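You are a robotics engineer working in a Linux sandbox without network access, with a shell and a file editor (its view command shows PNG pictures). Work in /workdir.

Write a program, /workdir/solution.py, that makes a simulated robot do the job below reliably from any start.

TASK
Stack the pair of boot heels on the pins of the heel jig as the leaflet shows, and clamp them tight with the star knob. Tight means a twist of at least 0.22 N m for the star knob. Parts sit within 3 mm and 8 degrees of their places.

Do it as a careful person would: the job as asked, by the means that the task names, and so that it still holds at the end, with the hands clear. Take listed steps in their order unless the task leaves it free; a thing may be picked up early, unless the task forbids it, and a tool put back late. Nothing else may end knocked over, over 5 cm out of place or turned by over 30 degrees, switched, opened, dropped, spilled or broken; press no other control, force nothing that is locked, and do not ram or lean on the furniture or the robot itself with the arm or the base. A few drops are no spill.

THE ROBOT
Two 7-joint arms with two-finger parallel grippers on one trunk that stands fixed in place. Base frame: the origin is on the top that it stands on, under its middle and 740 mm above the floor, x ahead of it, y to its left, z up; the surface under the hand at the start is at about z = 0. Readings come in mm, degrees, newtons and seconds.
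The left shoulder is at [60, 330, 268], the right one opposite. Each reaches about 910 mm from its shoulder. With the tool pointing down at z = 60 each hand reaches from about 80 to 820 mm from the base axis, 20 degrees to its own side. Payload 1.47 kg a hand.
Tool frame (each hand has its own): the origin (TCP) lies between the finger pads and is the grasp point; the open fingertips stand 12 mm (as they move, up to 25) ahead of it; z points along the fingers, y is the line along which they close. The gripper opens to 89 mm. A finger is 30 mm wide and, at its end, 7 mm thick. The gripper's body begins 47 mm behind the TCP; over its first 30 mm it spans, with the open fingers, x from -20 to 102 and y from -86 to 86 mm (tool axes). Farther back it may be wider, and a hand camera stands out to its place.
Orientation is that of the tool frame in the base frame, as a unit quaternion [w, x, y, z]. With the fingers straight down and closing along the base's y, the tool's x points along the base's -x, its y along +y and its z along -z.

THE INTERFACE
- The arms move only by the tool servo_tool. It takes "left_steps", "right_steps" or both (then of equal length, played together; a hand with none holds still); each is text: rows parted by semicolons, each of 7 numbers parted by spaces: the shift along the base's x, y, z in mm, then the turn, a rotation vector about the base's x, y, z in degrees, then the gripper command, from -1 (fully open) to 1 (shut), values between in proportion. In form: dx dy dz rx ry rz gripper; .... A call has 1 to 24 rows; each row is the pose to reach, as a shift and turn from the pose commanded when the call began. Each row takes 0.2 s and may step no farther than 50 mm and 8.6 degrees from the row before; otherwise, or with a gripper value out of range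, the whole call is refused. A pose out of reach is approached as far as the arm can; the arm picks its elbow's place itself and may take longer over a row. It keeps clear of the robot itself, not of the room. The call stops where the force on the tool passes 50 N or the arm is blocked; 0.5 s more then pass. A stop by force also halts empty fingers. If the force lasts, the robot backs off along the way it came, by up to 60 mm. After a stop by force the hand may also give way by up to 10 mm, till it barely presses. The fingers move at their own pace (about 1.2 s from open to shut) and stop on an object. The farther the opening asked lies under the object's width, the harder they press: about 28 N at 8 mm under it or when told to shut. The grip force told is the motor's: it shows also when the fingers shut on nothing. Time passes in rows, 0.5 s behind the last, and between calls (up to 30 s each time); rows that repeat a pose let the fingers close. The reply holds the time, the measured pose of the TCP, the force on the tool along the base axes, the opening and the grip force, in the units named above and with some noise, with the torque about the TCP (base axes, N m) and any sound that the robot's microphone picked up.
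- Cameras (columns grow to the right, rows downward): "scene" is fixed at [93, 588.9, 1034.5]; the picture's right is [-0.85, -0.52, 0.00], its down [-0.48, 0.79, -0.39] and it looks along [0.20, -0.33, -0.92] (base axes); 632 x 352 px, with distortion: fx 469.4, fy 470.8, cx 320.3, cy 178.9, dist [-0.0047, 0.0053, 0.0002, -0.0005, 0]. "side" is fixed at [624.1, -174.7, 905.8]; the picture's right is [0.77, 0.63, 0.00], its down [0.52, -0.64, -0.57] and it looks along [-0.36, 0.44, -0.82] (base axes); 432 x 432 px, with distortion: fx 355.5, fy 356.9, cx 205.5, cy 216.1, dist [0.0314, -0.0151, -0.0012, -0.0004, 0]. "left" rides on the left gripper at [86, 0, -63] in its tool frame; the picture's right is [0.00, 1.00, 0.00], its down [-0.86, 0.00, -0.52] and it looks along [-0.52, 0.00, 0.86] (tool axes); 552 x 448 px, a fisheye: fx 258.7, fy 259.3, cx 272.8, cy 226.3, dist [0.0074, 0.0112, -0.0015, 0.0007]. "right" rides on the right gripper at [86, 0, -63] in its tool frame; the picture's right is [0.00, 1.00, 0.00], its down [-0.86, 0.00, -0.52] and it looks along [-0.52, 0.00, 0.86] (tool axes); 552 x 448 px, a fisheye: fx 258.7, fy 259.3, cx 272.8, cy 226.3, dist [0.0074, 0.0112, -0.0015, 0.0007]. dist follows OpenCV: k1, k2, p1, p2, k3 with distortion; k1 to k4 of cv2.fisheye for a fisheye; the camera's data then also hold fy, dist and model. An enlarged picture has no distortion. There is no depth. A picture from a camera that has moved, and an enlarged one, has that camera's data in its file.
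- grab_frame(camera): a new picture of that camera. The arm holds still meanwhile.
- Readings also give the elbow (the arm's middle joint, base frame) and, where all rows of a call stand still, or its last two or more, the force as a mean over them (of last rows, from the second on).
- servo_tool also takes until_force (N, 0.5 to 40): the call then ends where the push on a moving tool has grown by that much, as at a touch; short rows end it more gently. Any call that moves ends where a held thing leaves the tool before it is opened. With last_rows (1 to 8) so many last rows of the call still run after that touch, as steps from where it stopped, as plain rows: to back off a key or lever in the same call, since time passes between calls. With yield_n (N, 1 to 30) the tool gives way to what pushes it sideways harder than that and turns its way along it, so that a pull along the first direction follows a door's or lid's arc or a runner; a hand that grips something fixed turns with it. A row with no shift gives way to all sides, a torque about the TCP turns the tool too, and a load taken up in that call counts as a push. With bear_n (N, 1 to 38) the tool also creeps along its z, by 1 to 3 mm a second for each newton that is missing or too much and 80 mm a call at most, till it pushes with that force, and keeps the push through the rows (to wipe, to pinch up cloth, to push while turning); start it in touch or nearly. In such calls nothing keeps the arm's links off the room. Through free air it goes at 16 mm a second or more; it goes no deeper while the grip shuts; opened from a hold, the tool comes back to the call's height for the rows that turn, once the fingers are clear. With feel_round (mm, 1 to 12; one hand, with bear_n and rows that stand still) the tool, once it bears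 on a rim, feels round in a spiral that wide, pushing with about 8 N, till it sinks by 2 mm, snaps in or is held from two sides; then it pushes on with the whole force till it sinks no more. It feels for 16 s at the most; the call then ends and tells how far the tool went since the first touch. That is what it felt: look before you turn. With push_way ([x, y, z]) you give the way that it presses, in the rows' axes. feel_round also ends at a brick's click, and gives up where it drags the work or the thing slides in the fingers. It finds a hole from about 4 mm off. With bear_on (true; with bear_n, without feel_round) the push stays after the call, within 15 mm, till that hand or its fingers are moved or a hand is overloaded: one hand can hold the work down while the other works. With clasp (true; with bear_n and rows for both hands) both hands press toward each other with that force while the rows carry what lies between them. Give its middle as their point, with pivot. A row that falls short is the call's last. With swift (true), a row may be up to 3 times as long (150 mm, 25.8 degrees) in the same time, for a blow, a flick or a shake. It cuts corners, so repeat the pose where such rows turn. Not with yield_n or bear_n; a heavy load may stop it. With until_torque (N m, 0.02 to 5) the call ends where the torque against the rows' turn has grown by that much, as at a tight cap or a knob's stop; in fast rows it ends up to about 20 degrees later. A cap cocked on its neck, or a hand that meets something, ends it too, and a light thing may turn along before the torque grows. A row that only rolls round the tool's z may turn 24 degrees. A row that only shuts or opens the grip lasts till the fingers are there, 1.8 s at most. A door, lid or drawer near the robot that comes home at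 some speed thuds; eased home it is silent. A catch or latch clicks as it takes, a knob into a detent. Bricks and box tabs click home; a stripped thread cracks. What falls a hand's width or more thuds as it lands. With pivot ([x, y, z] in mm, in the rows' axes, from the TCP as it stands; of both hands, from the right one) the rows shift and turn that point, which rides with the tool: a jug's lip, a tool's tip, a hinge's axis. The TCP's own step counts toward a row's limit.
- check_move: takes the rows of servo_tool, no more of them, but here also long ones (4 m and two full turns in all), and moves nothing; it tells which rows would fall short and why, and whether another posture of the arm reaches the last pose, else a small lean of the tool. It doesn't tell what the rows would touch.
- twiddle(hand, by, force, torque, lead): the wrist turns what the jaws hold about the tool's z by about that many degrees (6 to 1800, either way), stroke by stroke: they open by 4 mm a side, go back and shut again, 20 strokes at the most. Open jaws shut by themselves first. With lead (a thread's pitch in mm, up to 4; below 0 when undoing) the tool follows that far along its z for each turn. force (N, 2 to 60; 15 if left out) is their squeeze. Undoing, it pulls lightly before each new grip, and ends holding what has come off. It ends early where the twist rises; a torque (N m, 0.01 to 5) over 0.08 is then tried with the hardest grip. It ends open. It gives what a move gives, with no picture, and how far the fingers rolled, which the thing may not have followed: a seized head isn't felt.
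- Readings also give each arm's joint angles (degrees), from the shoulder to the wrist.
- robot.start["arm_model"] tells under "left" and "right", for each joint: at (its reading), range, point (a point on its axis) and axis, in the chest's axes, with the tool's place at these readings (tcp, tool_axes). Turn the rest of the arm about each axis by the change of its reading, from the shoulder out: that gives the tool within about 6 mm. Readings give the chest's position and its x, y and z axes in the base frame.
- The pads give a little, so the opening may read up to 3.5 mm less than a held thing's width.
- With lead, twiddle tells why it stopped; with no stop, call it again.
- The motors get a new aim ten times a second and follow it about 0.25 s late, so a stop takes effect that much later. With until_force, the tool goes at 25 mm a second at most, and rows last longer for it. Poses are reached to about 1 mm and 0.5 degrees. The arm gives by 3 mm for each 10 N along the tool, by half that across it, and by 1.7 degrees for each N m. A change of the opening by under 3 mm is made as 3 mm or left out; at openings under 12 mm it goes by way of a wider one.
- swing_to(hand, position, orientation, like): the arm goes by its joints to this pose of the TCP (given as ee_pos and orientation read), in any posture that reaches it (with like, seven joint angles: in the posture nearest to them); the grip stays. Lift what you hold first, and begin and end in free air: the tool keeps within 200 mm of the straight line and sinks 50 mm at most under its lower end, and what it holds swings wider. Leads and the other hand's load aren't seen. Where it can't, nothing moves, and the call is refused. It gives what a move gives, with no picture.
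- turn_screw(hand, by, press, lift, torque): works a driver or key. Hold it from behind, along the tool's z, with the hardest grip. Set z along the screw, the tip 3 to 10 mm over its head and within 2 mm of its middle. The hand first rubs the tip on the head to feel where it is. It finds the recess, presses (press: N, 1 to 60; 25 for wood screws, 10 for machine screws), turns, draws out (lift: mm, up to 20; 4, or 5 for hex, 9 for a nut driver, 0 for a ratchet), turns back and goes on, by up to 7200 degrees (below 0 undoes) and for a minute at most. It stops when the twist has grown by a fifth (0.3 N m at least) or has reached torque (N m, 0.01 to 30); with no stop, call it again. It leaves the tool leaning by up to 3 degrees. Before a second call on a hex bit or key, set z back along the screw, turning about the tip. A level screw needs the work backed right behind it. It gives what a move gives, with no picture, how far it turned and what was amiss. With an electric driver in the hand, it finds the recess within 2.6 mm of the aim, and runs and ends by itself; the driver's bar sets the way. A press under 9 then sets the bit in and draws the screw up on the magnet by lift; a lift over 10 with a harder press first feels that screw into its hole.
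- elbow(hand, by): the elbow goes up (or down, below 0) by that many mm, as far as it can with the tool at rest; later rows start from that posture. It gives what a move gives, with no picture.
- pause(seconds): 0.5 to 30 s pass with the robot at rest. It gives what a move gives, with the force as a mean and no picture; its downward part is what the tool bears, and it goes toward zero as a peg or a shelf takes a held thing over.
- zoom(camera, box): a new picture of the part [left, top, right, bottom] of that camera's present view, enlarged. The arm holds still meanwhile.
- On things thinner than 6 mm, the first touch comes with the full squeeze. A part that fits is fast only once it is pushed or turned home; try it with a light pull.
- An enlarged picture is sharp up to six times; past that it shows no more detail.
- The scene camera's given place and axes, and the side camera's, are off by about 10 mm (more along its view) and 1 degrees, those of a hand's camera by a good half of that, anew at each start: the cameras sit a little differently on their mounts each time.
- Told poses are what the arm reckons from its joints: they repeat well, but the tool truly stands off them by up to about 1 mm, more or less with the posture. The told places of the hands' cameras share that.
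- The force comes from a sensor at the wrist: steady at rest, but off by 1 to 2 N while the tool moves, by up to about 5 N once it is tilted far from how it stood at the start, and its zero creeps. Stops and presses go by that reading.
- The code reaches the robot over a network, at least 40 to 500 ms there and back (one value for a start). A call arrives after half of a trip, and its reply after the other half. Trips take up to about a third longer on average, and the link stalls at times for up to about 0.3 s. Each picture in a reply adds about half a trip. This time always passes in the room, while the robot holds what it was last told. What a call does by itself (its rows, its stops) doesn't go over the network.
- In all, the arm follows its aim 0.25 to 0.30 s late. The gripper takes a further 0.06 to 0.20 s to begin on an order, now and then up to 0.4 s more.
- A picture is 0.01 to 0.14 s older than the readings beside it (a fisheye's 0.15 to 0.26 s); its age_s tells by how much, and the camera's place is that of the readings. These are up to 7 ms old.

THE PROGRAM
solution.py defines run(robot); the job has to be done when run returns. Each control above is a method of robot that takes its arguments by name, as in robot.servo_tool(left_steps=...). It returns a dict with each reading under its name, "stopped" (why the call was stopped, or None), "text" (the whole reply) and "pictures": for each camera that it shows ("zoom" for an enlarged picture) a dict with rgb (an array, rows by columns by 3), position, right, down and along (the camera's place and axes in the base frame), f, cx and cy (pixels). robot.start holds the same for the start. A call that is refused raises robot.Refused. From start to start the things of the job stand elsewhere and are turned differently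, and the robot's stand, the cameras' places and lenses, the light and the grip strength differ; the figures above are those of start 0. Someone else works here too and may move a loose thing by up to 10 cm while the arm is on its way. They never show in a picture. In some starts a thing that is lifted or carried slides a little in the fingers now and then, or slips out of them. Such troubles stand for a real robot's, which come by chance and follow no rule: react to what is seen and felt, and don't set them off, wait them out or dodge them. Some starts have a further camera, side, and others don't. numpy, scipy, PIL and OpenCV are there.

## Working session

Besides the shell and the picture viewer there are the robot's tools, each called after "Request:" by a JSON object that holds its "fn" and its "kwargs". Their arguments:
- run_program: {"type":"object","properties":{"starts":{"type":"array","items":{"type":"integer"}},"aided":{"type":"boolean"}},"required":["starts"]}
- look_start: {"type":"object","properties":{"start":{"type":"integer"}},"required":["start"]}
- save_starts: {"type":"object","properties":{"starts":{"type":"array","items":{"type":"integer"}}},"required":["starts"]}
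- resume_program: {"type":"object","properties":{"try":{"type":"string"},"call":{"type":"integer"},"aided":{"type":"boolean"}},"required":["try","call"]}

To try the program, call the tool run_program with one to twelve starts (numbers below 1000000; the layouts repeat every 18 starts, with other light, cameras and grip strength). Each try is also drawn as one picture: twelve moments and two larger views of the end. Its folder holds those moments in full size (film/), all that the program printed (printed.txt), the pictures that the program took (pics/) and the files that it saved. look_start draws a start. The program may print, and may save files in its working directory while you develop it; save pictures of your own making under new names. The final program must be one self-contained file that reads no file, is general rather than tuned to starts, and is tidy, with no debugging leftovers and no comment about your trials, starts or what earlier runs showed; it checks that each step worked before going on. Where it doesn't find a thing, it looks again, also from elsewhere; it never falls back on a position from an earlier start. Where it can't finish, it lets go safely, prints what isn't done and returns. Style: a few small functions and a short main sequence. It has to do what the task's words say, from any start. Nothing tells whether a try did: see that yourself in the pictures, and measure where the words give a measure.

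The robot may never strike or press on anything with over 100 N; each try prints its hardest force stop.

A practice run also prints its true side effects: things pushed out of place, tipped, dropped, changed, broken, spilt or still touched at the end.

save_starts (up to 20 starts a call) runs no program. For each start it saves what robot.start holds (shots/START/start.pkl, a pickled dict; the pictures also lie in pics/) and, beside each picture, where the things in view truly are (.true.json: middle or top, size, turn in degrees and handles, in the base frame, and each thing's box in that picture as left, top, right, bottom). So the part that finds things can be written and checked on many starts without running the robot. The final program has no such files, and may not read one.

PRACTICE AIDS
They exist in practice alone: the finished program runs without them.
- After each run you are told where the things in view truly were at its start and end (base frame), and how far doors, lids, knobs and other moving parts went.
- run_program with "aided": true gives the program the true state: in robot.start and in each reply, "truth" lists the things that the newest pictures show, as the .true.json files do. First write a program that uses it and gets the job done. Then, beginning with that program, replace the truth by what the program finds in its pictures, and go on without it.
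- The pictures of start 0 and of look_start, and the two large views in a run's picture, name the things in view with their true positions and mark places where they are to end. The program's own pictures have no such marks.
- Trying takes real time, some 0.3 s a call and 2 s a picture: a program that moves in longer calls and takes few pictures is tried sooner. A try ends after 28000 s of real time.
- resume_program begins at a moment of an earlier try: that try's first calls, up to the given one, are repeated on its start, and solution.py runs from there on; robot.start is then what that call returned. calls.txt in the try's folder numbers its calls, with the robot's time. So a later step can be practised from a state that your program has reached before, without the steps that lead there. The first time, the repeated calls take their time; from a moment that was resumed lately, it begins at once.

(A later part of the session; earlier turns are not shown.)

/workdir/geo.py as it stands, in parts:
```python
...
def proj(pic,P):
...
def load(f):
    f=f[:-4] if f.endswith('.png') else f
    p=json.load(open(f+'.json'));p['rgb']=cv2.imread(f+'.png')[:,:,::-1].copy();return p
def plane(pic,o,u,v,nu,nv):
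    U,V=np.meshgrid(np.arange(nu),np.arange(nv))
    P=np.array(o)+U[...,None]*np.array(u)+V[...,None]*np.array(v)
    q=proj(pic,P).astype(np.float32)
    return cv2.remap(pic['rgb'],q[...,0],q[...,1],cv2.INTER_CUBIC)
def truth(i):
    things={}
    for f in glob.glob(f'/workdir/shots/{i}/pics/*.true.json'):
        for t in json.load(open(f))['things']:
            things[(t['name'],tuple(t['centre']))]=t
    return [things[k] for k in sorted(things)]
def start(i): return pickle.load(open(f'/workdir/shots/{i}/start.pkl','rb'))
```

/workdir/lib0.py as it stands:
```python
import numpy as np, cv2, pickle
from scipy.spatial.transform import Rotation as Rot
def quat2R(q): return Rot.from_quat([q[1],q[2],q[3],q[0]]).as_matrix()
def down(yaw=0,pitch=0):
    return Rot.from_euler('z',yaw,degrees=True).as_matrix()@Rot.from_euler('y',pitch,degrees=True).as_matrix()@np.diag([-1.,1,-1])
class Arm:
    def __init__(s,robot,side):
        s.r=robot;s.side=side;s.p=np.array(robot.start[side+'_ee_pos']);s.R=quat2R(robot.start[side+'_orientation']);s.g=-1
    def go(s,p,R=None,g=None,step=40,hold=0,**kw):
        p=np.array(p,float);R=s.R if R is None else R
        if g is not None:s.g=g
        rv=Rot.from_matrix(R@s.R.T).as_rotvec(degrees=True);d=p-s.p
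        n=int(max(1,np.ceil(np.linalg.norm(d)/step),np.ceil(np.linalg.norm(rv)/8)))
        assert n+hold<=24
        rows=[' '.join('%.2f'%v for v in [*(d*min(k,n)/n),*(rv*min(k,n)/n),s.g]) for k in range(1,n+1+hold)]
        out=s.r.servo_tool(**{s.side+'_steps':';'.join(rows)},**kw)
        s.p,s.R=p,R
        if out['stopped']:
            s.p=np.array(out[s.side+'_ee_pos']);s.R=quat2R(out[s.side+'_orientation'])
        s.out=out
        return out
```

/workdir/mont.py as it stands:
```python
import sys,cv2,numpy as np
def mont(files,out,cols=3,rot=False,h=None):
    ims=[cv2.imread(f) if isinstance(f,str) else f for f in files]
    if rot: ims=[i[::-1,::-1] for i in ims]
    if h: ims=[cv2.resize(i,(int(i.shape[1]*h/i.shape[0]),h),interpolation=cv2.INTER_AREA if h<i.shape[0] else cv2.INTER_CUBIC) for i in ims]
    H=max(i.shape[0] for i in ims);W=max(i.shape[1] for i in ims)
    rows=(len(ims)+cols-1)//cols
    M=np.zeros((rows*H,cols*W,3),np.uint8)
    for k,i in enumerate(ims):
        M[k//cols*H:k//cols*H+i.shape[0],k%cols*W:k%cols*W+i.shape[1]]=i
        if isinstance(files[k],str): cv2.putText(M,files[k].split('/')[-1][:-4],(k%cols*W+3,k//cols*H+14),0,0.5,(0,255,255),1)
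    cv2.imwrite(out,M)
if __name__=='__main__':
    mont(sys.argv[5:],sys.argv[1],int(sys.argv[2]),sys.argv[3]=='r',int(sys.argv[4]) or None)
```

View /workdir/v/a.png

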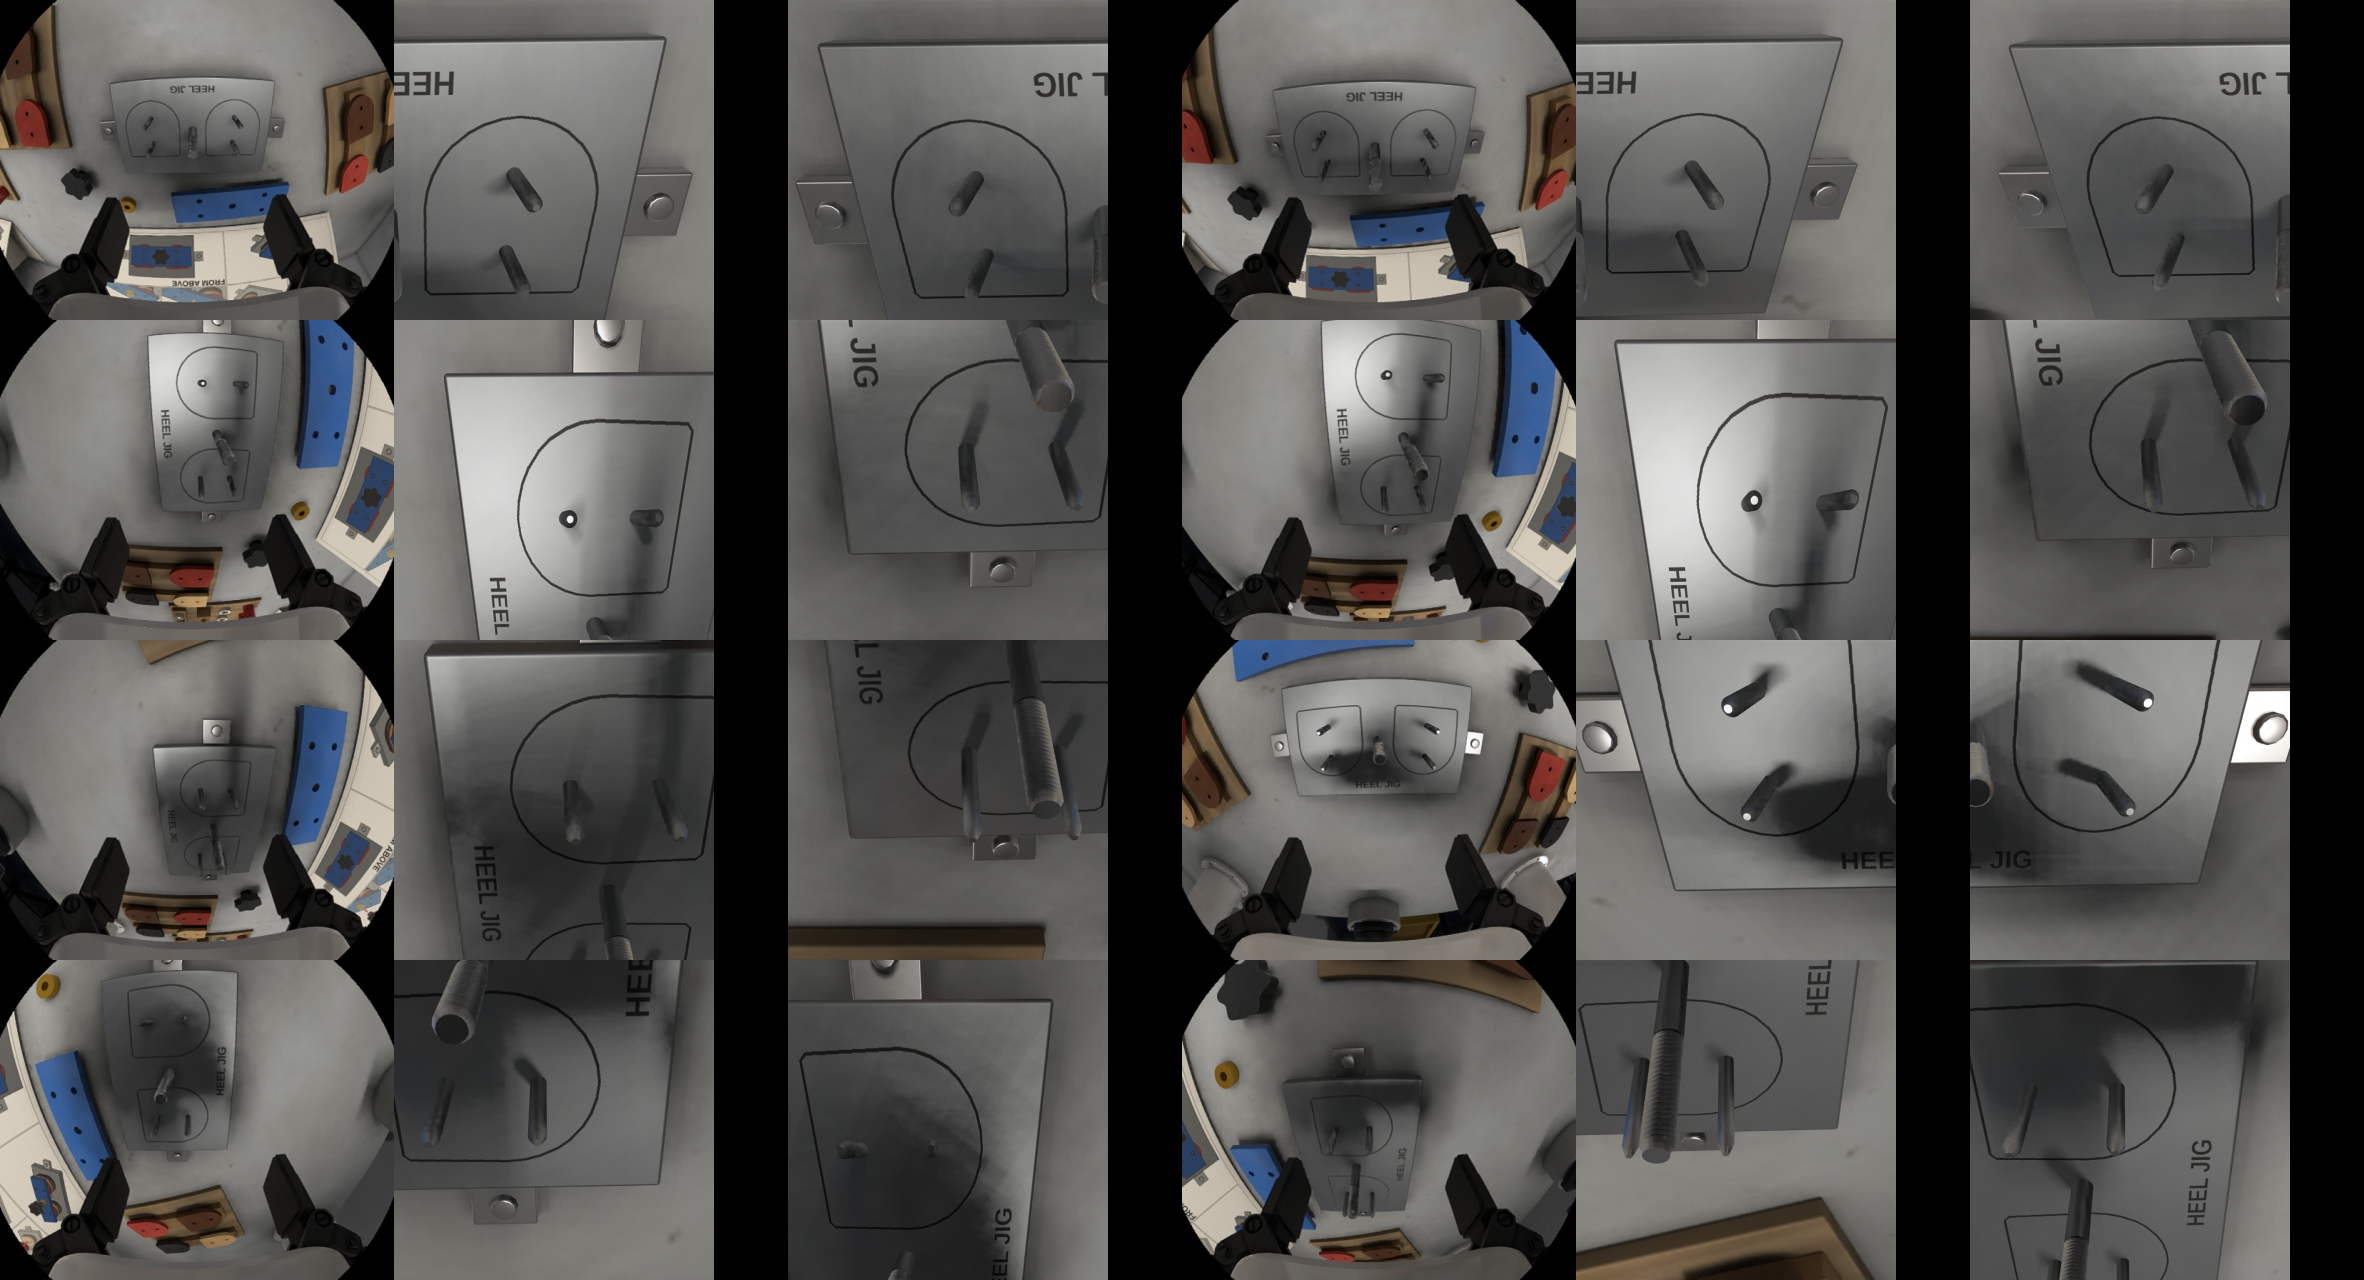

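```bash
cd /workdir; cat > kin.py <<'EOF'
import numpy as np
from scipy.spatial.transform import Rotation as Rot
from scipy.optimize import least_squares
class Kin:
    def __init__(s,st,side):
        m=st['arm_model'][side];s.at=np.array(m['at']);s.rng=np.array(m['range']);s.pt=np.array(m['point'])+[0,0,268];s.ax=np.array(m['axis']);s.ax/=np.linalg.norm(s.ax,axis=1)[:,None]
        s.tcp=np.array(m['tcp'])+[0,0,268];s.R=np.array(m['tool_axes']).T
    def fk(s,q):
        R=np.eye(3);t=np.zeros(3);pts=[]
        for k in range(7):
            pts.append(R@s.pt[k]+t)
            Q=Rot.from_rotvec(s.ax[k]*np.radians(q[k]-s.at[k])).as_matrix()
            t=t+R@(s.pt[k]-Q@s.pt[k]);R=R@Q
        return R@s.tcp+t,R@s.R,np.array(pts)
    def ik(s,p,R,q0,w=0.002):
        def f(q):
            a,B,_=s.fk(q);return np.r_[a-p,3*Rot.from_matrix(B@R.T).as_rotvec(degrees=True),w*(q-q0)]
        r=least_squares(f,np.clip(q0,s.rng[:,0]+.1,s.rng[:,1]-.1),bounds=(s.rng[:,0],s.rng[:,1]))
        return r.x,np.linalg.norm(r.fun[:6])
EOF
python3 -c "
from geo import *
from kin import *
from lib0 import down
np.set_printoptions(precision=0,suppress=True,linewidth=200)
for i in range(18):
    T=truth(i);s=''
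    for t in T:
        if t['name'] in ('rubber top piece','dark leather lift','pale leather lift','fibre seat lift','brass spacer','star knob'):
            c=np.array(t['centre'][:2]);dl=np.linalg.norm(c-[60,330]);dr=np.linalg.norm(c-[60,-330])
            if min(dl,dr)<190: s+=' %s%s dl %d dr %d yaw %d az %d|'%(t['name'][:4],c,dl,dr,t['yaw']+90,np.degrees(np.arctan2(*(c-[60,330 if dl<dr else -330])[::-1])))
    st=start(i)
    print(i,np.array(st['left_joint angles']),np.array(st['right_joint angles']),s)
st=start(3)
K=Kin(st,'right')
print(K.fk(np.zeros(7)))
K=Kin(st,'left')
print(K.fk(np.zeros(7)))
"
```

```text
0 [-82. -35.  -4. 125.  -3.  90.  94.] [  46.    6.    4.   98.   -1.   76. -130.]  dark[206. 372.] dl 151 dr 717 yaw 21 az 16| pale[176. 460.] dl 174 dr 798 yaw 18 az 48|
1 [-86. -15.  -3. 122.  -1.  73.  92.] [  44.    3.    5.  101.   -0.   76. -132.]  bras[224. 394.] dl 176 dr 742 yaw 176 az 21|
2 [-45. -36.  25. 130.  15.  83. 154.] [  35.  -10.    4.  111.    1.   80. -141.]  pale[171. 218.] dl 157 dr 559 yaw -9 az -45|
3 [-56. -37.  33. 123.  19.  90. 152.] [  32.   10.    9.   91.   -2.   80. -139.]  dark[ 200. -208.] dl 555 dr 185 yaw -2 az 41| rubb[ 196. -300.] dl 644 dr 139 yaw 1 az 12|
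4 [-49. -45.  25. 129.  18.  94. 150.] [  28.    5.    9.   89.   -1.   86. -142.]  bras[ 164. -178.] dl 518 dr 184 yaw 33 az 55| pale[234. 273.] dl 183 dr 627 yaw -8 az -18|
5 [-66. -20.  38. 121.  13.  76. 148.] [  43.    3.    5.  103.   -0.   74. -132.]  dark[217. 252.] dl 175 dr 602 yaw 6 az -26| pale[211. 344.] dl 151 dr 690 yaw 3 az 5| rubb[ 173. -207.] dl 548 dr 167 yaw 8 az 47|
6 [-38. -39.  26. 127.  16.  89. 162.] [  45.  -16.   -7.  112.   -2.   84. -142.]  dark[ 214. -226.] dl 576 dr 185 yaw -15 az 34| pale[149. 226.] dl 136 dr 563 yaw 4 az -49| rubb[ 191. -315.] dl 658 dr 131 yaw -12 az 6|
7 [-44. -22.   6. 115.   2.  87. 142.] [  29.   10.   12.   85.   -2.   86. -139.]  dark[205. 301.] dl 147 dr 647 yaw 16 az -11| pale[184. 390.] dl 137 dr 730 yaw 13 az 25|
8 [-28. -18.  13. 117.   4.  81. 164.] [  38.   -8.    4.  115.    0.   73. -139.]  pale[215. 223.] dl 188 dr 574 yaw -2 az -34| rubb[ 227. -329.] dl 679 dr 167 yaw 3 az 0|
9 [-98. -62.  44. 121.  40. 108. 121.] [  27.  -15.   19.  108.    5.   86. -135.]  bras[ 90. 181.] dl 151 dr 511 yaw 172 az -78| rubb[ 232. -262.] dl 616 dr 184 yaw -8 az 21|
10 [-56. -28.  38. 125.  18.  78. 155.] [  23.   20.   17.   81.   -6.   80. -139.]  pale[229. 291.] dl 173 dr 643 yaw 25 az -12| star[  91. -201.] dl 531 dr 132 yaw 32 az 76|
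11 [-51. -31.  13. 124.   7.  86. 140.] [  48.    8.    4.   90.   -0.   82. -129.]  bras[126. 201.] dl 144 dr 535 yaw 24 az -62|
12 [  40.  -33.  -21.  131.  -12.   81. -157.] [   5.    5.   23.  104.   -2.   72. -151.] 
13 [-60. -30.  30. 124.  15.  83. 145.] [  51.   -4.    5.   98.    0.   86. -124.]  dark[224. 238.] dl 188 dr 591 yaw 5 az -29| pale[221. 330.] dl 161 dr 679 yaw 2 az 0| rubb[ 220. -257.] dl 608 dr 175 yaw 6 az 24|
14 [  19.  -28.   -4.  130.   -2.   78. -165.] [  47.   -8.  -18.  118.   -3.   70. -150.]  pale[118. 187.] dl 154 dr 520 yaw 14 az -67| rubb[207. 210.] dl 189 dr 559 yaw 11 az -39| rubb[ 249. -340.] dl 696 dr 189 yaw 2 az -3|
15 [-31. -22.  11. 117.   4.  85. 159.] [  46.    6.    5.   88.   -0.   85. -130.]  pale[234. 311.] dl 175 dr 664 yaw -11 az -6|
16 [-49. -44.  23. 126.  16.  96. 149.] [  30.    8.   10.   93.   -1.   78. -140.]  dark[188. 220.] dl 168 dr 564 yaw -26 az -40| pale[232. 300.] dl 174 dr 653 yaw -29 az -9|
17 [-58. -36.  44. 128.  24.  81. 156.] [  27.    6.   11.   91.   -1.   83. -142.]  pale[199. 246.] dl 162 dr 592 yaw 11 az -31|
(array([ -41., -330., 1150.]), array([[-1., -0.,  0.],
       [ 0., -1., -0.],
       [ 0., -0.,  1.]]), array([[  60., -330.,  268.],
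       [  60., -330.,  268.],
       [  60., -330.,  561.],
       [ 112., -330.,  561.],
       [  35., -330.,  904.],
       [  35., -330.,  904.],
       [ -41., -330., 1001.]]))
(array([ -41.,  330., 1150.]), array([[-1.,  0., -0.],
       [-0., -1., -0.],
       [-0., -0.,  1.]]), array([[  60.,  330.,  268.],
       [  60.,  330.,  268.],
       [  60.,  330.,  561.],
       [ 113.,  330.,  561.],
       [  35.,  330.,  904.],
       [  35.,  330.,  904.],
       [ -41.,  330., 1001.]]))
```

```bash
cd /workdir; python3 -c "
from geo import *
from mont import mont
L=pickle.load(open('runs/003_start3/log.pkl','rb'))
for k in (0,1,2,4): print(L[k][1],{a:b for a,b in L[k][2].items() if a!='rgb'})
ims=[]
for k,c in ((1,(298,37)),(16,(298,37)),(2,(298,-53)),(17,(298,-53))):
    ims.append(plane(L[k][2],[c[0]+50,c[1]+50,10],[0,-.25,0],[-.25,0,0],400,400)[:,:,::-1])
for k,c in ((25,(291,-212)),(27,(291,-212)),(33,(288,-304)),(37,(200,-208))):
    ims.append(plane(L[k][2],[c[0]+50,c[1]+50,27],[0,-.25,0],[-.25,0,0],400,400)[:,:,::-1])
mont(ims,'v/a.png',4)
"
```

```text
full {'position': array([243.5,  -7.9, 193. ]), 'right': array([-8.0e-04,  1.0e+00, -1.3e-03]), 'down': array([0.8563, 0.0014, 0.5166]), 'along': array([ 5.166e-01, -7.000e-04, -8.563e-01]), 'f': 258.7, 'cx': 272.8, 'cy': 226.3, 'fy': 259.3, 'dist': array([ 0.0074,  0.0112, -0.0015,  0.0007]), 'model': 'fisheye', 'age_s': 0.209}
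[274, 103, 400, 229] {'position': array([243.5,  -7.9, 193. ]), 'right': array([-9.0e-04,  1.0e+00, -1.2e-03]), 'down': array([0.8562, 0.0013, 0.5167]), 'along': array([ 5.167e-01, -6.000e-04, -8.562e-01]), 'f': 956.8, 'cx': -4.4, 'cy': 539.3, 'age_s': 0.218}
[145, 103, 271, 229] {'position': array([243.5,  -7.9, 193.1]), 'right': array([-9.0e-04,  1.0e+00, -1.1e-03]), 'down': array([0.8561, 0.0013, 0.5168]), 'along': array([ 5.168e-01, -5.000e-04, -8.561e-01]), 'f': 955.1, 'cx': 558.4, 'cy': 539.2, 'age_s': 0.228}
[274, 110, 431, 267] {'position': array([243.5,  -7.9, 153. ]), 'right': array([-0.001 ,  1.    , -0.0014]), 'down': array([0.8562, 0.0015, 0.5167]), 'along': array([ 5.167e-01, -7.000e-04, -8.562e-01]), 'f': 735.5, 'cx': -3.4, 'cy': 413.1, 'age_s': 0.208}
```

View /workdir/v/a.png

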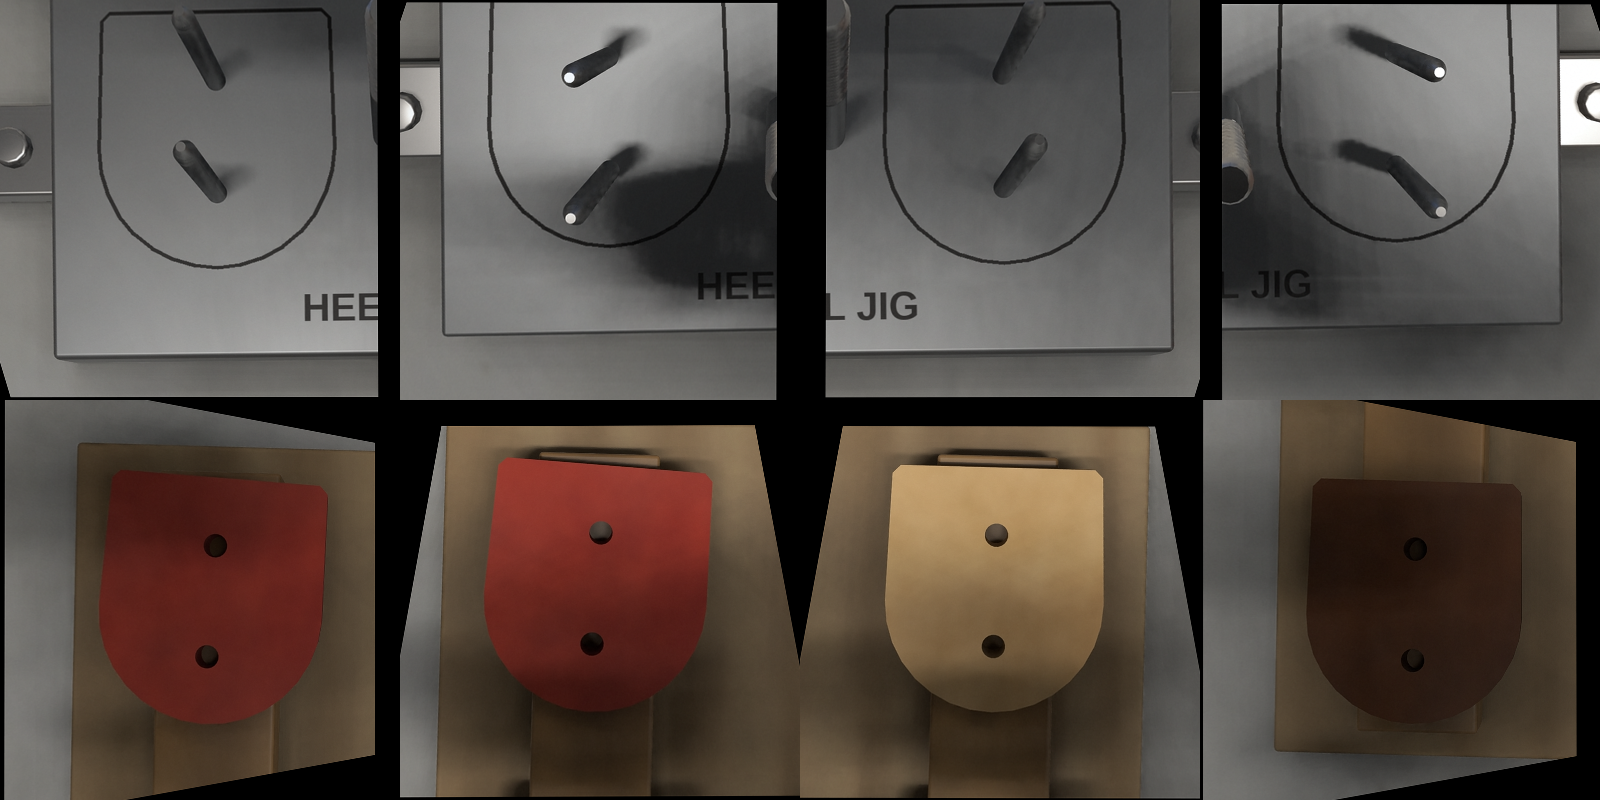

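```bash
cd /workdir; cat > fit0.py <<'EOF'
from geo import *
from scipy.spatial.transform import Rotation as Rot
from scipy.optimize import least_squares
from scipy.ndimage import gaussian_filter1d
def cor(pic,c):
    A=np.array([pic['right'],pic['down'],pic['along']]).T
    B=A@Rot.from_rotvec(np.radians(c[3:6])).as_matrix()
    return dict(pic,position=pic['position']+A@c[:3],right=B[:,0],down=B[:,1],along=B[:,2])
def poly_pts(V,step=1.5,closed=True):
    P=[];T=[]
    for a,b,n in V:
        t=(np.arange(n)+.5)/n
        P.append(a+t[:,None]*(b-a));T.append(np.tile((b-a)/np.linalg.norm(b-a),(n,1)))
    return np.vstack(P),np.vstack(T)
def dshape(w,wb,front,xm,back):
    # x along the length toward the breast, origin between the holes
    a=np.radians(np.linspace(92,268,60))
    P=np.c_[xm+(xm+back)*np.cos(a),w*np.sin(a)];T=np.c_[-(xm+back)*np.sin(a),w*np.cos(a)];T/=np.linalg.norm(T,axis=1)[:,None]
    s=(front-4-xm)/(front-xm)
    A=np.array
    Q,U=poly_pts([(A([xm,-w]),A([front-4,-w+(w-wb)*s]),20),(A([front,-wb+4]),A([front,wb-4]),30),(A([front-4,w-(w-wb)*s]),A([xm,w]),20)])
    return np.vstack([P,Q]),np.vstack([T,U])
def circle(c,r,n=24):
    a=np.arange(n)*2*np.pi/n
    return np.c_[c[0]+r*np.cos(a),c[1]+r*np.sin(a)],np.c_[-np.sin(a),np.cos(a)]
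def place(PT,x,y,z,yaw):
    R=Rot.from_euler('z',yaw,degrees=True).as_matrix()
    P,T=PT
    return np.c_[P,np.zeros(len(P))]@R.T+[x,y,z],np.c_[T,np.zeros(len(P))]@R.T
def cat(*L): return np.vstack([l[0] for l in L]),np.vstack([l[1] for l in L])
def match(v,P,T,reach,kind):
    uv=proj(v,P);t=proj(v,P+.1*T)-uv;t/=np.linalg.norm(t,axis=1)[:,None];n=np.c_[t[:,1],-t[:,0]]
    sc=v['f']/np.median((P-v['position'])@v['along'] if 'model' not in v else np.linalg.norm(P-v['position'],axis=1))
    R=reach*sc+1;s=np.arange(-R-4,R+4.01,.5)
    im=np.log(v['rgb'].astype(np.float32)+8)
    prof=0
    for k in (-1.5,0,1.5):
        q=(uv[:,None]+s[None,:,None]*n[:,None]+k*t[:,None]).astype(np.float32)
        prof=prof+cv2.remap(im,q[...,0],q[...,1],cv2.INTER_LINEAR,borderMode=cv2.BORDER_REPLICATE)/3
    if kind=='line': r=gaussian_filter1d(prof.mean(2),2*max(.8,.3*sc),axis=1,order=2)
    else: r=np.linalg.norm(gaussian_filter1d(prof,2,axis=1,order=1),axis=2)
    r=r*np.exp(-.5*(s/R)**2);r[:,np.abs(s)>R]=-1
    k=np.clip(r.argmax(1),1,len(s)-2);i=np.arange(len(P))
    a,b,c=r[i,k-1],r[i,k],r[i,k+1]
    off=s[k]+.5*np.clip(.5*(a-c)/(a-2*b+c-1e-12),-1,1)
    H,W=im.shape[:2]
    ok=(uv[:,0]>3)&(uv[:,0]<W-4)&(uv[:,1]>3)&(uv[:,1]<H-4)&(np.abs(off)<R-.6)
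    return uv+off[:,None]*n,n,ok/sc
def draw(v,P,col=(0,255,0),im=None):
    im=np.ascontiguousarray(v['rgb'][:,:,::-1]) if im is None else im
    for q in proj(v,P): cv2.circle(im,(int(round(q[0]*4)),int(round(q[1]*4))),4,col,-1,cv2.LINE_AA,2)
    return im
EOF
cat > e1.py <<'EOF'
from fit0 import *
from mont import mont
np.set_printoptions(precision=2,suppress=True,linewidth=200)
L=pickle.load(open('runs/003_start3/log.pkl','rb'))
V=[L[k][2] for k in range(24) if L[k][1]!='full']
def jig(x):
    d=dshape(x[11],x[12],x[13],x[14],65-x[13]+x[15])
    return place(cat((d[0]+[0,x[10]],d[1]),(d[0]-[0,x[10]],d[1])),*x[6:10])
def jig(x):
    d=dshape(x[11],x[12],32.5,x[13],x[14])
    return place(cat((d[0]+[0,x[10]],d[1]),(d[0]-[0,x[10]],d[1])),*x[6:10])
x=np.array([0,0,0,0,0,0,316,-8,10,0,43,29.5,28.5,-3,32.5])
x[:3]=[0,0,0]
for reach in (8,6,4,3,2,1.5,1,.8,.8):
    M=[match(cor(v,x),*jig(x),reach,'line') for v in V]
    def res(x):
        P=jig(x)[0]
        return np.concatenate([((proj(cor(v,x),P)-q)*n).sum(1)*w for v,(q,n,w) in zip(V,M)])
    free=np.arange(15) if reach<3 else np.array([0,1,2,3,4,5,6,7,9,10])
    def f(y):
        z=x.copy();z[free]=y;return res(z)
    r=least_squares(f,x[free],loss='cauchy',f_scale=reach/6);x[free]=r.x
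    print(reach,x,np.median(np.abs(r.fun[r.fun!=0])))
np.save('x3.npy',x)
R=r.fun.reshape(len(V),-1);print([round(float(np.median(np.abs(a[a!=0]))),2) for a in R])
mont([draw(cor(v,x),jig(x)[0]) for v in V[::2]],'v/a.png',4,False,350)
EOF
python3 e1.py
```

```text
8 [ -1.36   3.02   1.55   0.31   0.45   1.   316.75  -9.43  10.    -0.03  43.43  29.5   28.5   -3.    32.5 ] 0.3158261035084743
6 [ -1.36   2.92   1.79   0.27   0.44   1.03 316.73  -9.46  10.    -0.05  43.4   29.5   28.5   -3.    32.5 ] 0.257360312500304
4 [ -1.36   3.05   1.81   0.32   0.43   1.04 316.77  -9.48  10.    -0.07  43.38  29.5   28.5   -3.    32.5 ] 0.2239453571315826
3 [ -1.39   3.06   1.95   0.33   0.45   1.01 316.85  -9.48  10.    -0.04  43.33  29.5   28.5   -3.    32.5 ] 0.17875915689351854
2 [ -1.29  13.18 -14.76   0.19   0.45   0.91 315.76  -9.43  30.68   0.05  43.07  29.43  28.37  -1.4   31.15] 0.07083650119604187
1.5 [ -1.25  12.74 -13.96   0.17   0.44   0.92 315.7   -9.43  29.93   0.04  43.05  29.44  28.38  -1.3   31.07] 0.0695662703586532
1 [ -1.23  11.63 -12.12   0.16   0.43   0.93 315.7   -9.43  27.82   0.03  43.05  29.44  28.39  -1.31  31.06] 0.06767602135164644
0.8 [ -1.23  11.29 -11.58   0.16   0.43   0.93 315.7   -9.43  27.18   0.03  43.05  29.44  28.39  -1.33  31.06] 0.06633914245092527
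0.8 [ -1.22  11.26 -11.52   0.16   0.43   0.93 315.7   -9.43  27.12   0.03  43.05  29.44  28.39  -1.33  31.06] 0.06620659729728819
[0.07, 0.07, 0.08, 0.04, 0.07, 0.07, 0.08, 0.04, 0.07, 0.14, 0.1, 0.07, 0.04, 0.08, 0.08, 0.04]
```

```bash
cd /workdir; cat > e2.py <<'EOF'
from fit0 import *
from mont import mont
np.set_printoptions(precision=2,suppress=True,linewidth=200)
L=pickle.load(open('runs/003_start3/log.pkl','rb'))
def jig(x):
    d=dshape(x[5],x[6],x[7],x[8],x[9])
    return place(cat((d[0]+[0,x[4]],d[1]),(d[0]-[0,x[4]],d[1])),*x[:4])
def lift(x,z=27):
    return place(cat(dshape(*x[3:8]),circle([x[8],0],x[9],40),circle([-x[8],0],x[9],40)),x[0],x[1],z,x[2])
obs=[(L[k][2],lambda x:jig(x[6:16]),'line') for k in range(24) if L[k][1]!='full']
obs+=[(L[k][2],lambda x:lift(x[16:26]),'edge') for k in (25,27,29)]
obs+=[(L[k][2],lambda x:lift(x[26:36]),'edge') for k in (31,33,35)]
obs+=[(L[k][2],lambda x:lift(x[36:46]),'edge') for k in (37,39,41)]
obs+=[(L[k][2],lambda x:lift(x[46:56],28),'edge') for k in (43,45,47)]
x=np.array([-1.36,3,1.8,.16,.43,.93, 315.7,-9.43,10,0,43,29.44,28.4,32.5,-1.3,31,
 291,-212,-5,28,27,31,-2,31,14,3, 288,-304,-2,27.5,26.5,31,-2,31,14,3, 200,-208,-2,27,26,30.5,-2,30.5,14,3, 196,-300,1,26.5,25.5,30,-2,30,14,3])
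for reach in (2,2,1.5,1,.8,.6,.6):
    M=[match(cor(v,x),*m(x),reach,k) for v,m,k in obs]
    def res(x):
        return np.concatenate([((proj(cor(v,x),m(x)[0])-q)*n).sum(1)*w for (v,m,k),(q,n,w) in zip(obs,M)]+[[10*(x[13]-32.5)]])
    r=least_squares(res,x,loss='cauchy',f_scale=reach/6,max_nfev=15);x=r.x
print(reach,x[:6],np.median(np.abs(r.fun[r.fun!=0])));print(x[6:].reshape(-1,10))
np.save('x3.npy',x)
mont([draw(cor(v,x),m(x)[0]) for v,m,k in obs[16:]],'v/a.png',6,False,300)
EOF
python3 e2.py
```

```text
0.6 [-1.66  3.62  1.38  0.21  0.56  0.92] 0.06559581587848487
[[ 315.68   -9.44   12.04    0.1    43.05   29.44   28.41   32.5    -1.31   31.06]
 [ 290.51 -211.27   -5.16   27.97   26.98   31.03   -2.84   30.94   13.99    2.9 ]
 [ 286.95 -302.94   -2.11   27.47   26.45   31.01   -2.78   30.4    13.97    2.9 ]
 [ 198.69 -207.83   -2.16   27.26   26.19   31.03   -2.04   29.93   13.98    2.91]
 [ 195.21 -299.66    0.85   26.49   25.47   31.02   -2.82   29.43   14.      2.89]]
```

View /workdir/v/a.png

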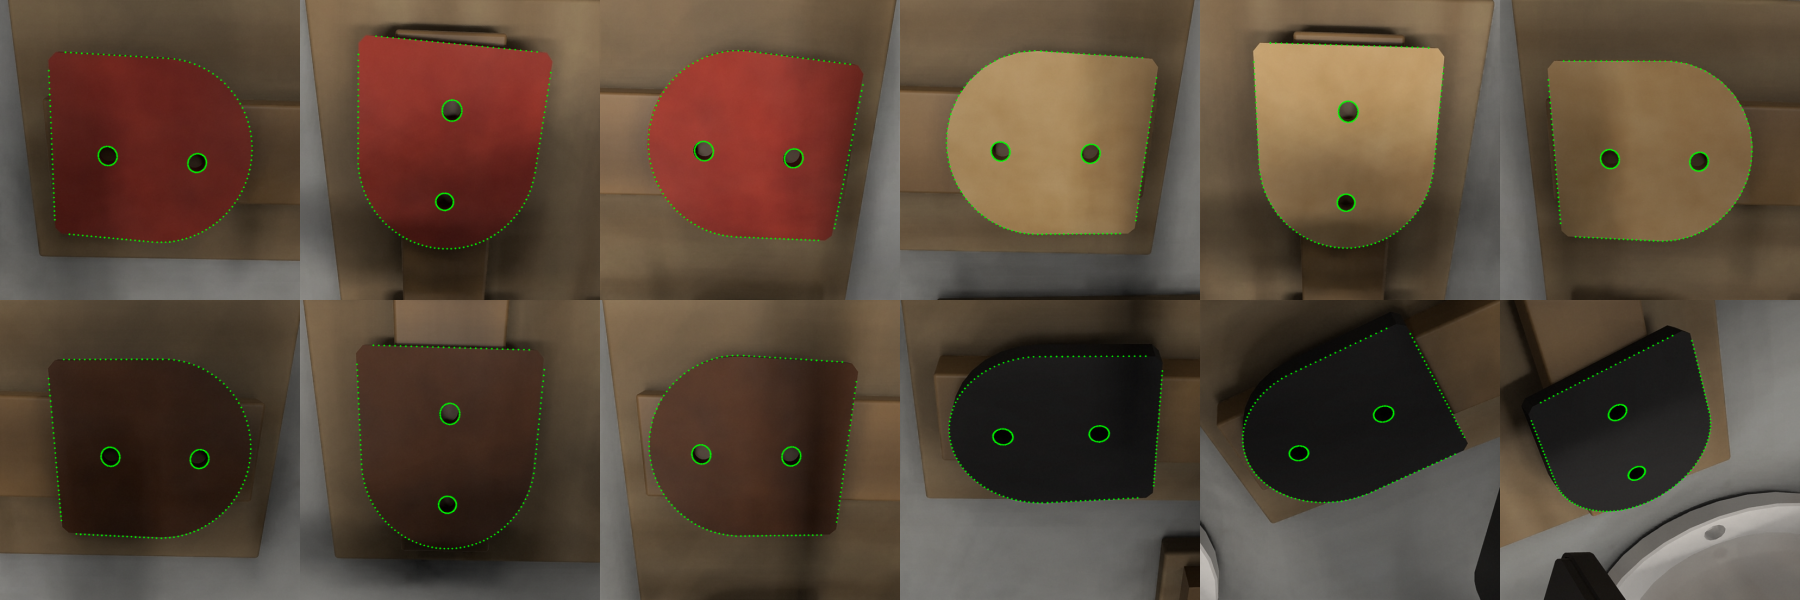

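```bash
cd /workdir; cat > e3.py <<'EOF'
from fit0 import *
from mont import mont
np.set_printoptions(precision=2,suppress=True,linewidth=200)
L=pickle.load(open('runs/003_start3/log.pkl','rb'))
x=np.load('x3.npy');c=x[:6]
J=np.array([315.68+1.5,-9.44,0])
ims=[]
# vertical planes through the pins
for k,y in ((8,-43),(11,-43),(13,43),(19,43),(22,43),(20,-43)):
    v=cor(L[k][2],c)
    im=plane(v,J+[-30,y,60],[.125,0,0],[0,0,-.125],480,440)[:,:,::-1].copy()
    im=np.clip(im*2.0,0,255).astype(np.uint8)
    for z in range(10,60,5): cv2.line(im,(0,int((60-z)*8)),(15,int((60-z)*8)),(0,255,0));cv2.putText(im,str(z),(16,int((60-z)*8)+4),0,.4,(0,255,0))
    for xx in (-14,14): cv2.line(im,(int((xx+30)*8),0),(int((xx+30)*8),440),(0,255,255))
    ims.append(im)
for k in (14,22):
    v=cor(L[k][2],c)
    im=plane(v,J+[-30,0,90],[.125,0,0],[0,0,-.125],480,440)[:,:,::-1].copy()
    im=np.clip(im*2.0,0,255).astype(np.uint8)
    for z in range(40,90,5): cv2.line(im,(0,int((90-z)*8)),(15,int((90-z)*8)),(0,255,0));cv2.putText(im,str(z),(16,int((90-z)*8)+4),0,.4,(0,255,0))
    cv2.line(im,(240,0),(240,440),(0,255,255))
    ims.append(im)
mont(ims,'v/a.png',4,False,380)
EOF
python3 e3.py
```

```text
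(no output)
```

View /workdir/v/a.png

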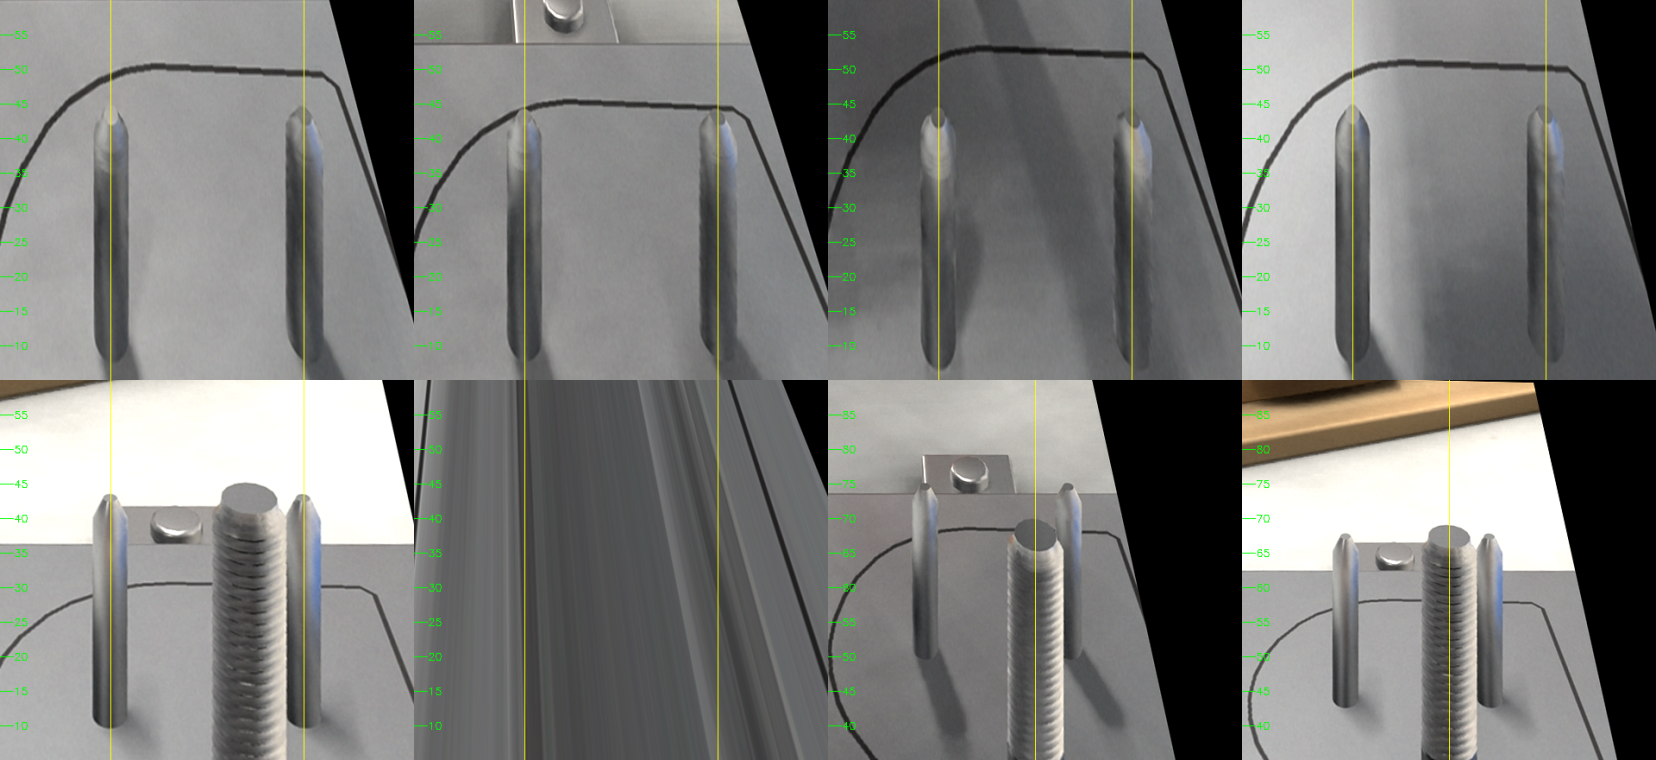

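```bash
cd /workdir; cat > e4.py <<'EOF'
from fit0 import *
from mont import mont
np.set_printoptions(precision=2,suppress=True,linewidth=200)
L=pickle.load(open('runs/003_start3/log.pkl','rb'))
x=np.load('x3.npy');c=x[:6]
ims=[]
for k in (49,51,53,55,57,59):
    ims.append(np.clip(L[k][2]['rgb'][:,:,::-1]*1.5,0,255).astype(np.uint8))
A=np.array
def rect(a,b): return poly_pts([(A([-a+2,-b]),A([a-2,-b]),50),(A([a,-b+2]),A([a,b-2]),20),(A([a-2,b]),A([-a+2,b]),50),(A([-a,b-2]),A([-a,-b+2]),20)])
def plate(x): return place(cat(rect(x[3],x[4]),circle([0,0],x[5]),*[circle([i*x[6],j*x[7]],x[8]) for i in(-1,1) for j in(-1,1)]),x[0],x[1],22,x[2])
def spacer(x): return place(cat(circle([0,0],x[2],60),circle([0,0],x[3],40)),x[0],x[1],10,0)
for m,x,ks in ((plate,A([421,41,-86,78,26,4.5,43,14,3.]),(49,51)),(spacer,A([434,-108,12,4.5]),(53,55))):
    V=[cor(L[k][2],c) for k in ks]
    for reach in (2,2,1.5,1,.8,.6,.6):
        M=[match(v,*m(x),reach,'edge') for v in V]
        r=least_squares(lambda x:np.concatenate([((proj(v,m(x)[0])-q)*n).sum(1)*w for v,(q,n,w) in zip(V,M)]),x,loss='cauchy',f_scale=reach/6);x=r.x
    print(x,np.median(np.abs(r.fun)))
for k in (57,59):
    v=cor(L[k][2],c)
    im=plane(v,[386+34.5,-171+34.5,27],[0,-.125,0],[-.125,0,0],552,552)[:,:,::-1]
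    im=np.clip(im*2.5,0,255).astype(np.uint8)
    for r in (16,20,24): cv2.circle(im,(276,276),r*8,(0,255,0))
    ims.append(im)
mont(ims,'v/a.png',4,False,380)
EOF
python3 e4.py
```

```text
[420.13  41.86 -85.76  78.02  26.11   4.84  43.02  14.     3.62] 0.09039533846944348
[ 433.93 -106.82   12.      4.53] 0.019335165127462556
```

View /workdir/v/a.png

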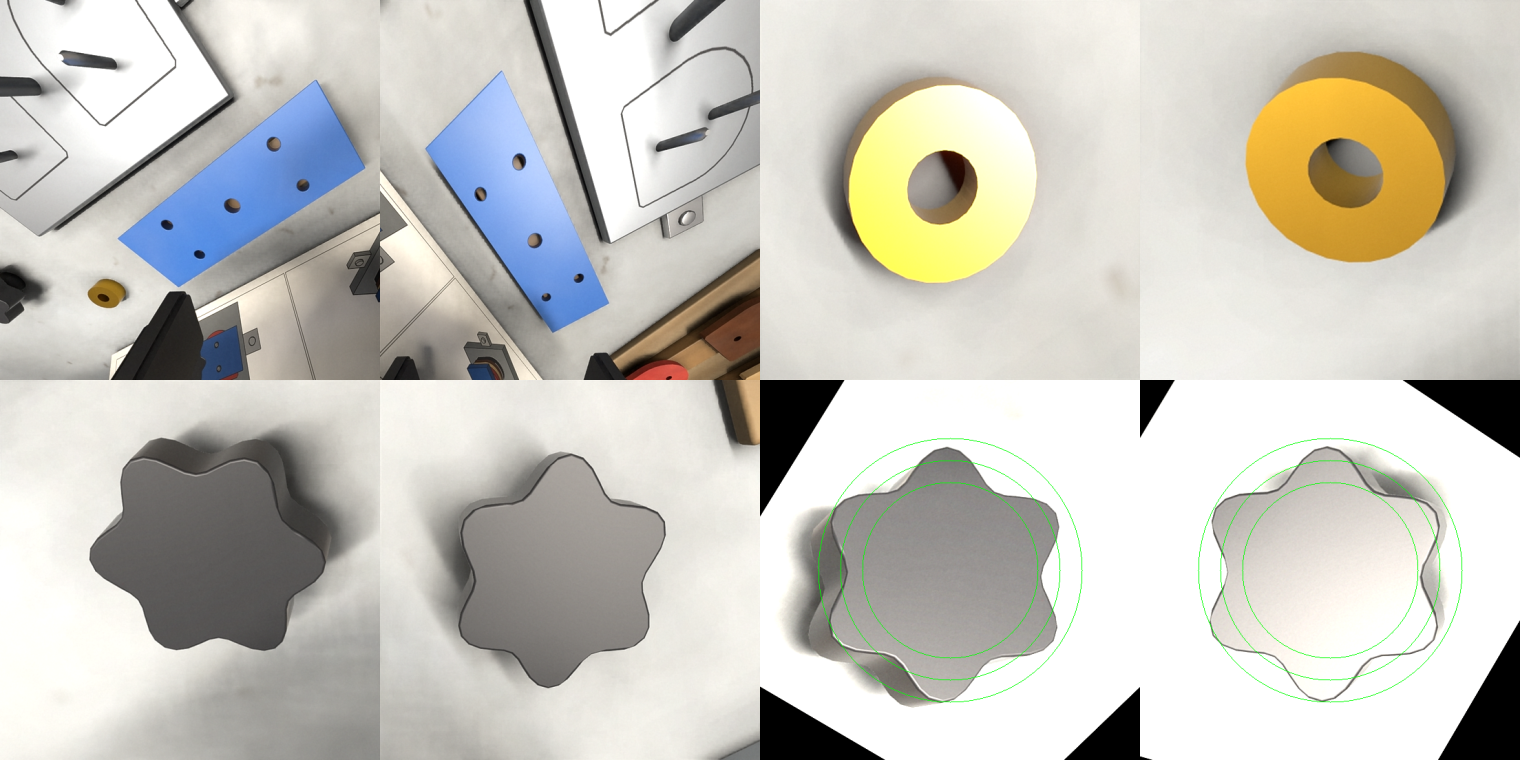

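```bash
cd /workdir; cat geo.py lib0.py kin.py > solution.py; cat >> solution.py <<'EOF'
def head(phi,pitch=0): return down(phi-180,pitch)
def quat(R):
    q=Rot.from_matrix(R).as_quat();return [float(q[3]),float(q[0]),float(q[1]),float(q[2])]
LOG=[]
def shot(a,cam,P,h):
    pic=a.r.grab_frame(camera=cam)['pictures'][cam]
    c=proj(pic,np.array(P,float));d=np.linalg.norm(np.array(P)-pic['position']);r=h/d*pic['f']
    z=a.r.zoom(camera=cam,box=[int(max(0,c[0]-r)),int(max(0,c[1]-r)),int(c[0]+r),int(c[1]+r)])
    LOG.append((z['pictures']['zoom'],a.p.copy(),a.R.copy(),a.out['right_grip_width']))
def sync(a,o):
    a.p=np.array(o[a.side+'_ee_pos']);a.R=quat2R(o[a.side+'_orientation']);a.out=o
def run(robot):
    a=Arm(robot,'right');K=Kin(robot.start,'right')
    a.go([330,-100,330])
    C=robot.start['pictures']['scene']['position']
    P=np.array([250,90,400.])
    v=(C-P)/np.linalg.norm(C-P)
    z=np.array([0,1.,0]);z-=v*(z@v);z/=np.linalg.norm(z)
    x=-v
    R=np.c_[x,np.cross(z,x),z]
    a.go([300,0,400],head(90))
    a.go(P,R,g=-0.26,hold=6);sync(a,a.out);print(a.p,a.out['stopped'])
    shot(a,'scene',a.p-a.R[:,2]*40,100)
    a.go(a.p,g=-1,hold=6)
    shot(a,'scene',a.p-a.R[:,2]*40,100)
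    a.go(a.p,R@Rot.from_euler('z',90,degrees=True).as_matrix(),g=-0.26,hold=6);sync(a,a.out);print(a.p,a.out['stopped'])
    shot(a,'scene',a.p-a.R[:,2]*60+a.R[:,0]*40,120)
    a.go(P,R);a.go([300,-100,300],head(90));o=a.go([330,-260,150],head(0),hold=2);sync(a,o)
    print(o['right_joint angles'])
    for x in (260,230,200,190):
        for phi in (0,-60,60,90):
            print(x,phi,robot.check_move(right_steps='%f %f %f 0 0 %f -0.5'%(*(np.array([x,-315,43])-a.p),phi))['text'])
    q,e=K.ik(np.array([300,-300,150.]),head(0),np.array([20,-20,-20,140,160,-40,0.]));print(q,e)
    q,e=K.ik(np.array([300,-300,150.]),head(0),np.array([20,-20,-20,140,150,-40,-150.]));print(q,e)
    q,e=K.ik(np.array([300,-300,150.]),head(60),np.array([20,-20,-20,140,150,-40,90.]));print(q,e)
    q,e=K.ik(np.array([300,-300,150.]),head(60),np.array([-20,-20,20,140,-150,-40,90.]));print(q,e)
    o=robot.swing_to(hand='right',position=[300,-300,150],orientation=quat(head(60)),like=[float(t) for t in q]);sync(a,o)
    print(o['text'])
    for x in (260,230,200,190):
        for phi in (-60,-30,0,30):
            print(x,phi+60,robot.check_move(right_steps='%f %f %f 0 0 %f -0.5'%(*(np.array([x,-315,43])-a.p),phi))['text'])
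    pickle.dump(LOG,open('log.pkl','wb'))
EOF
```

```text
(no output)
```

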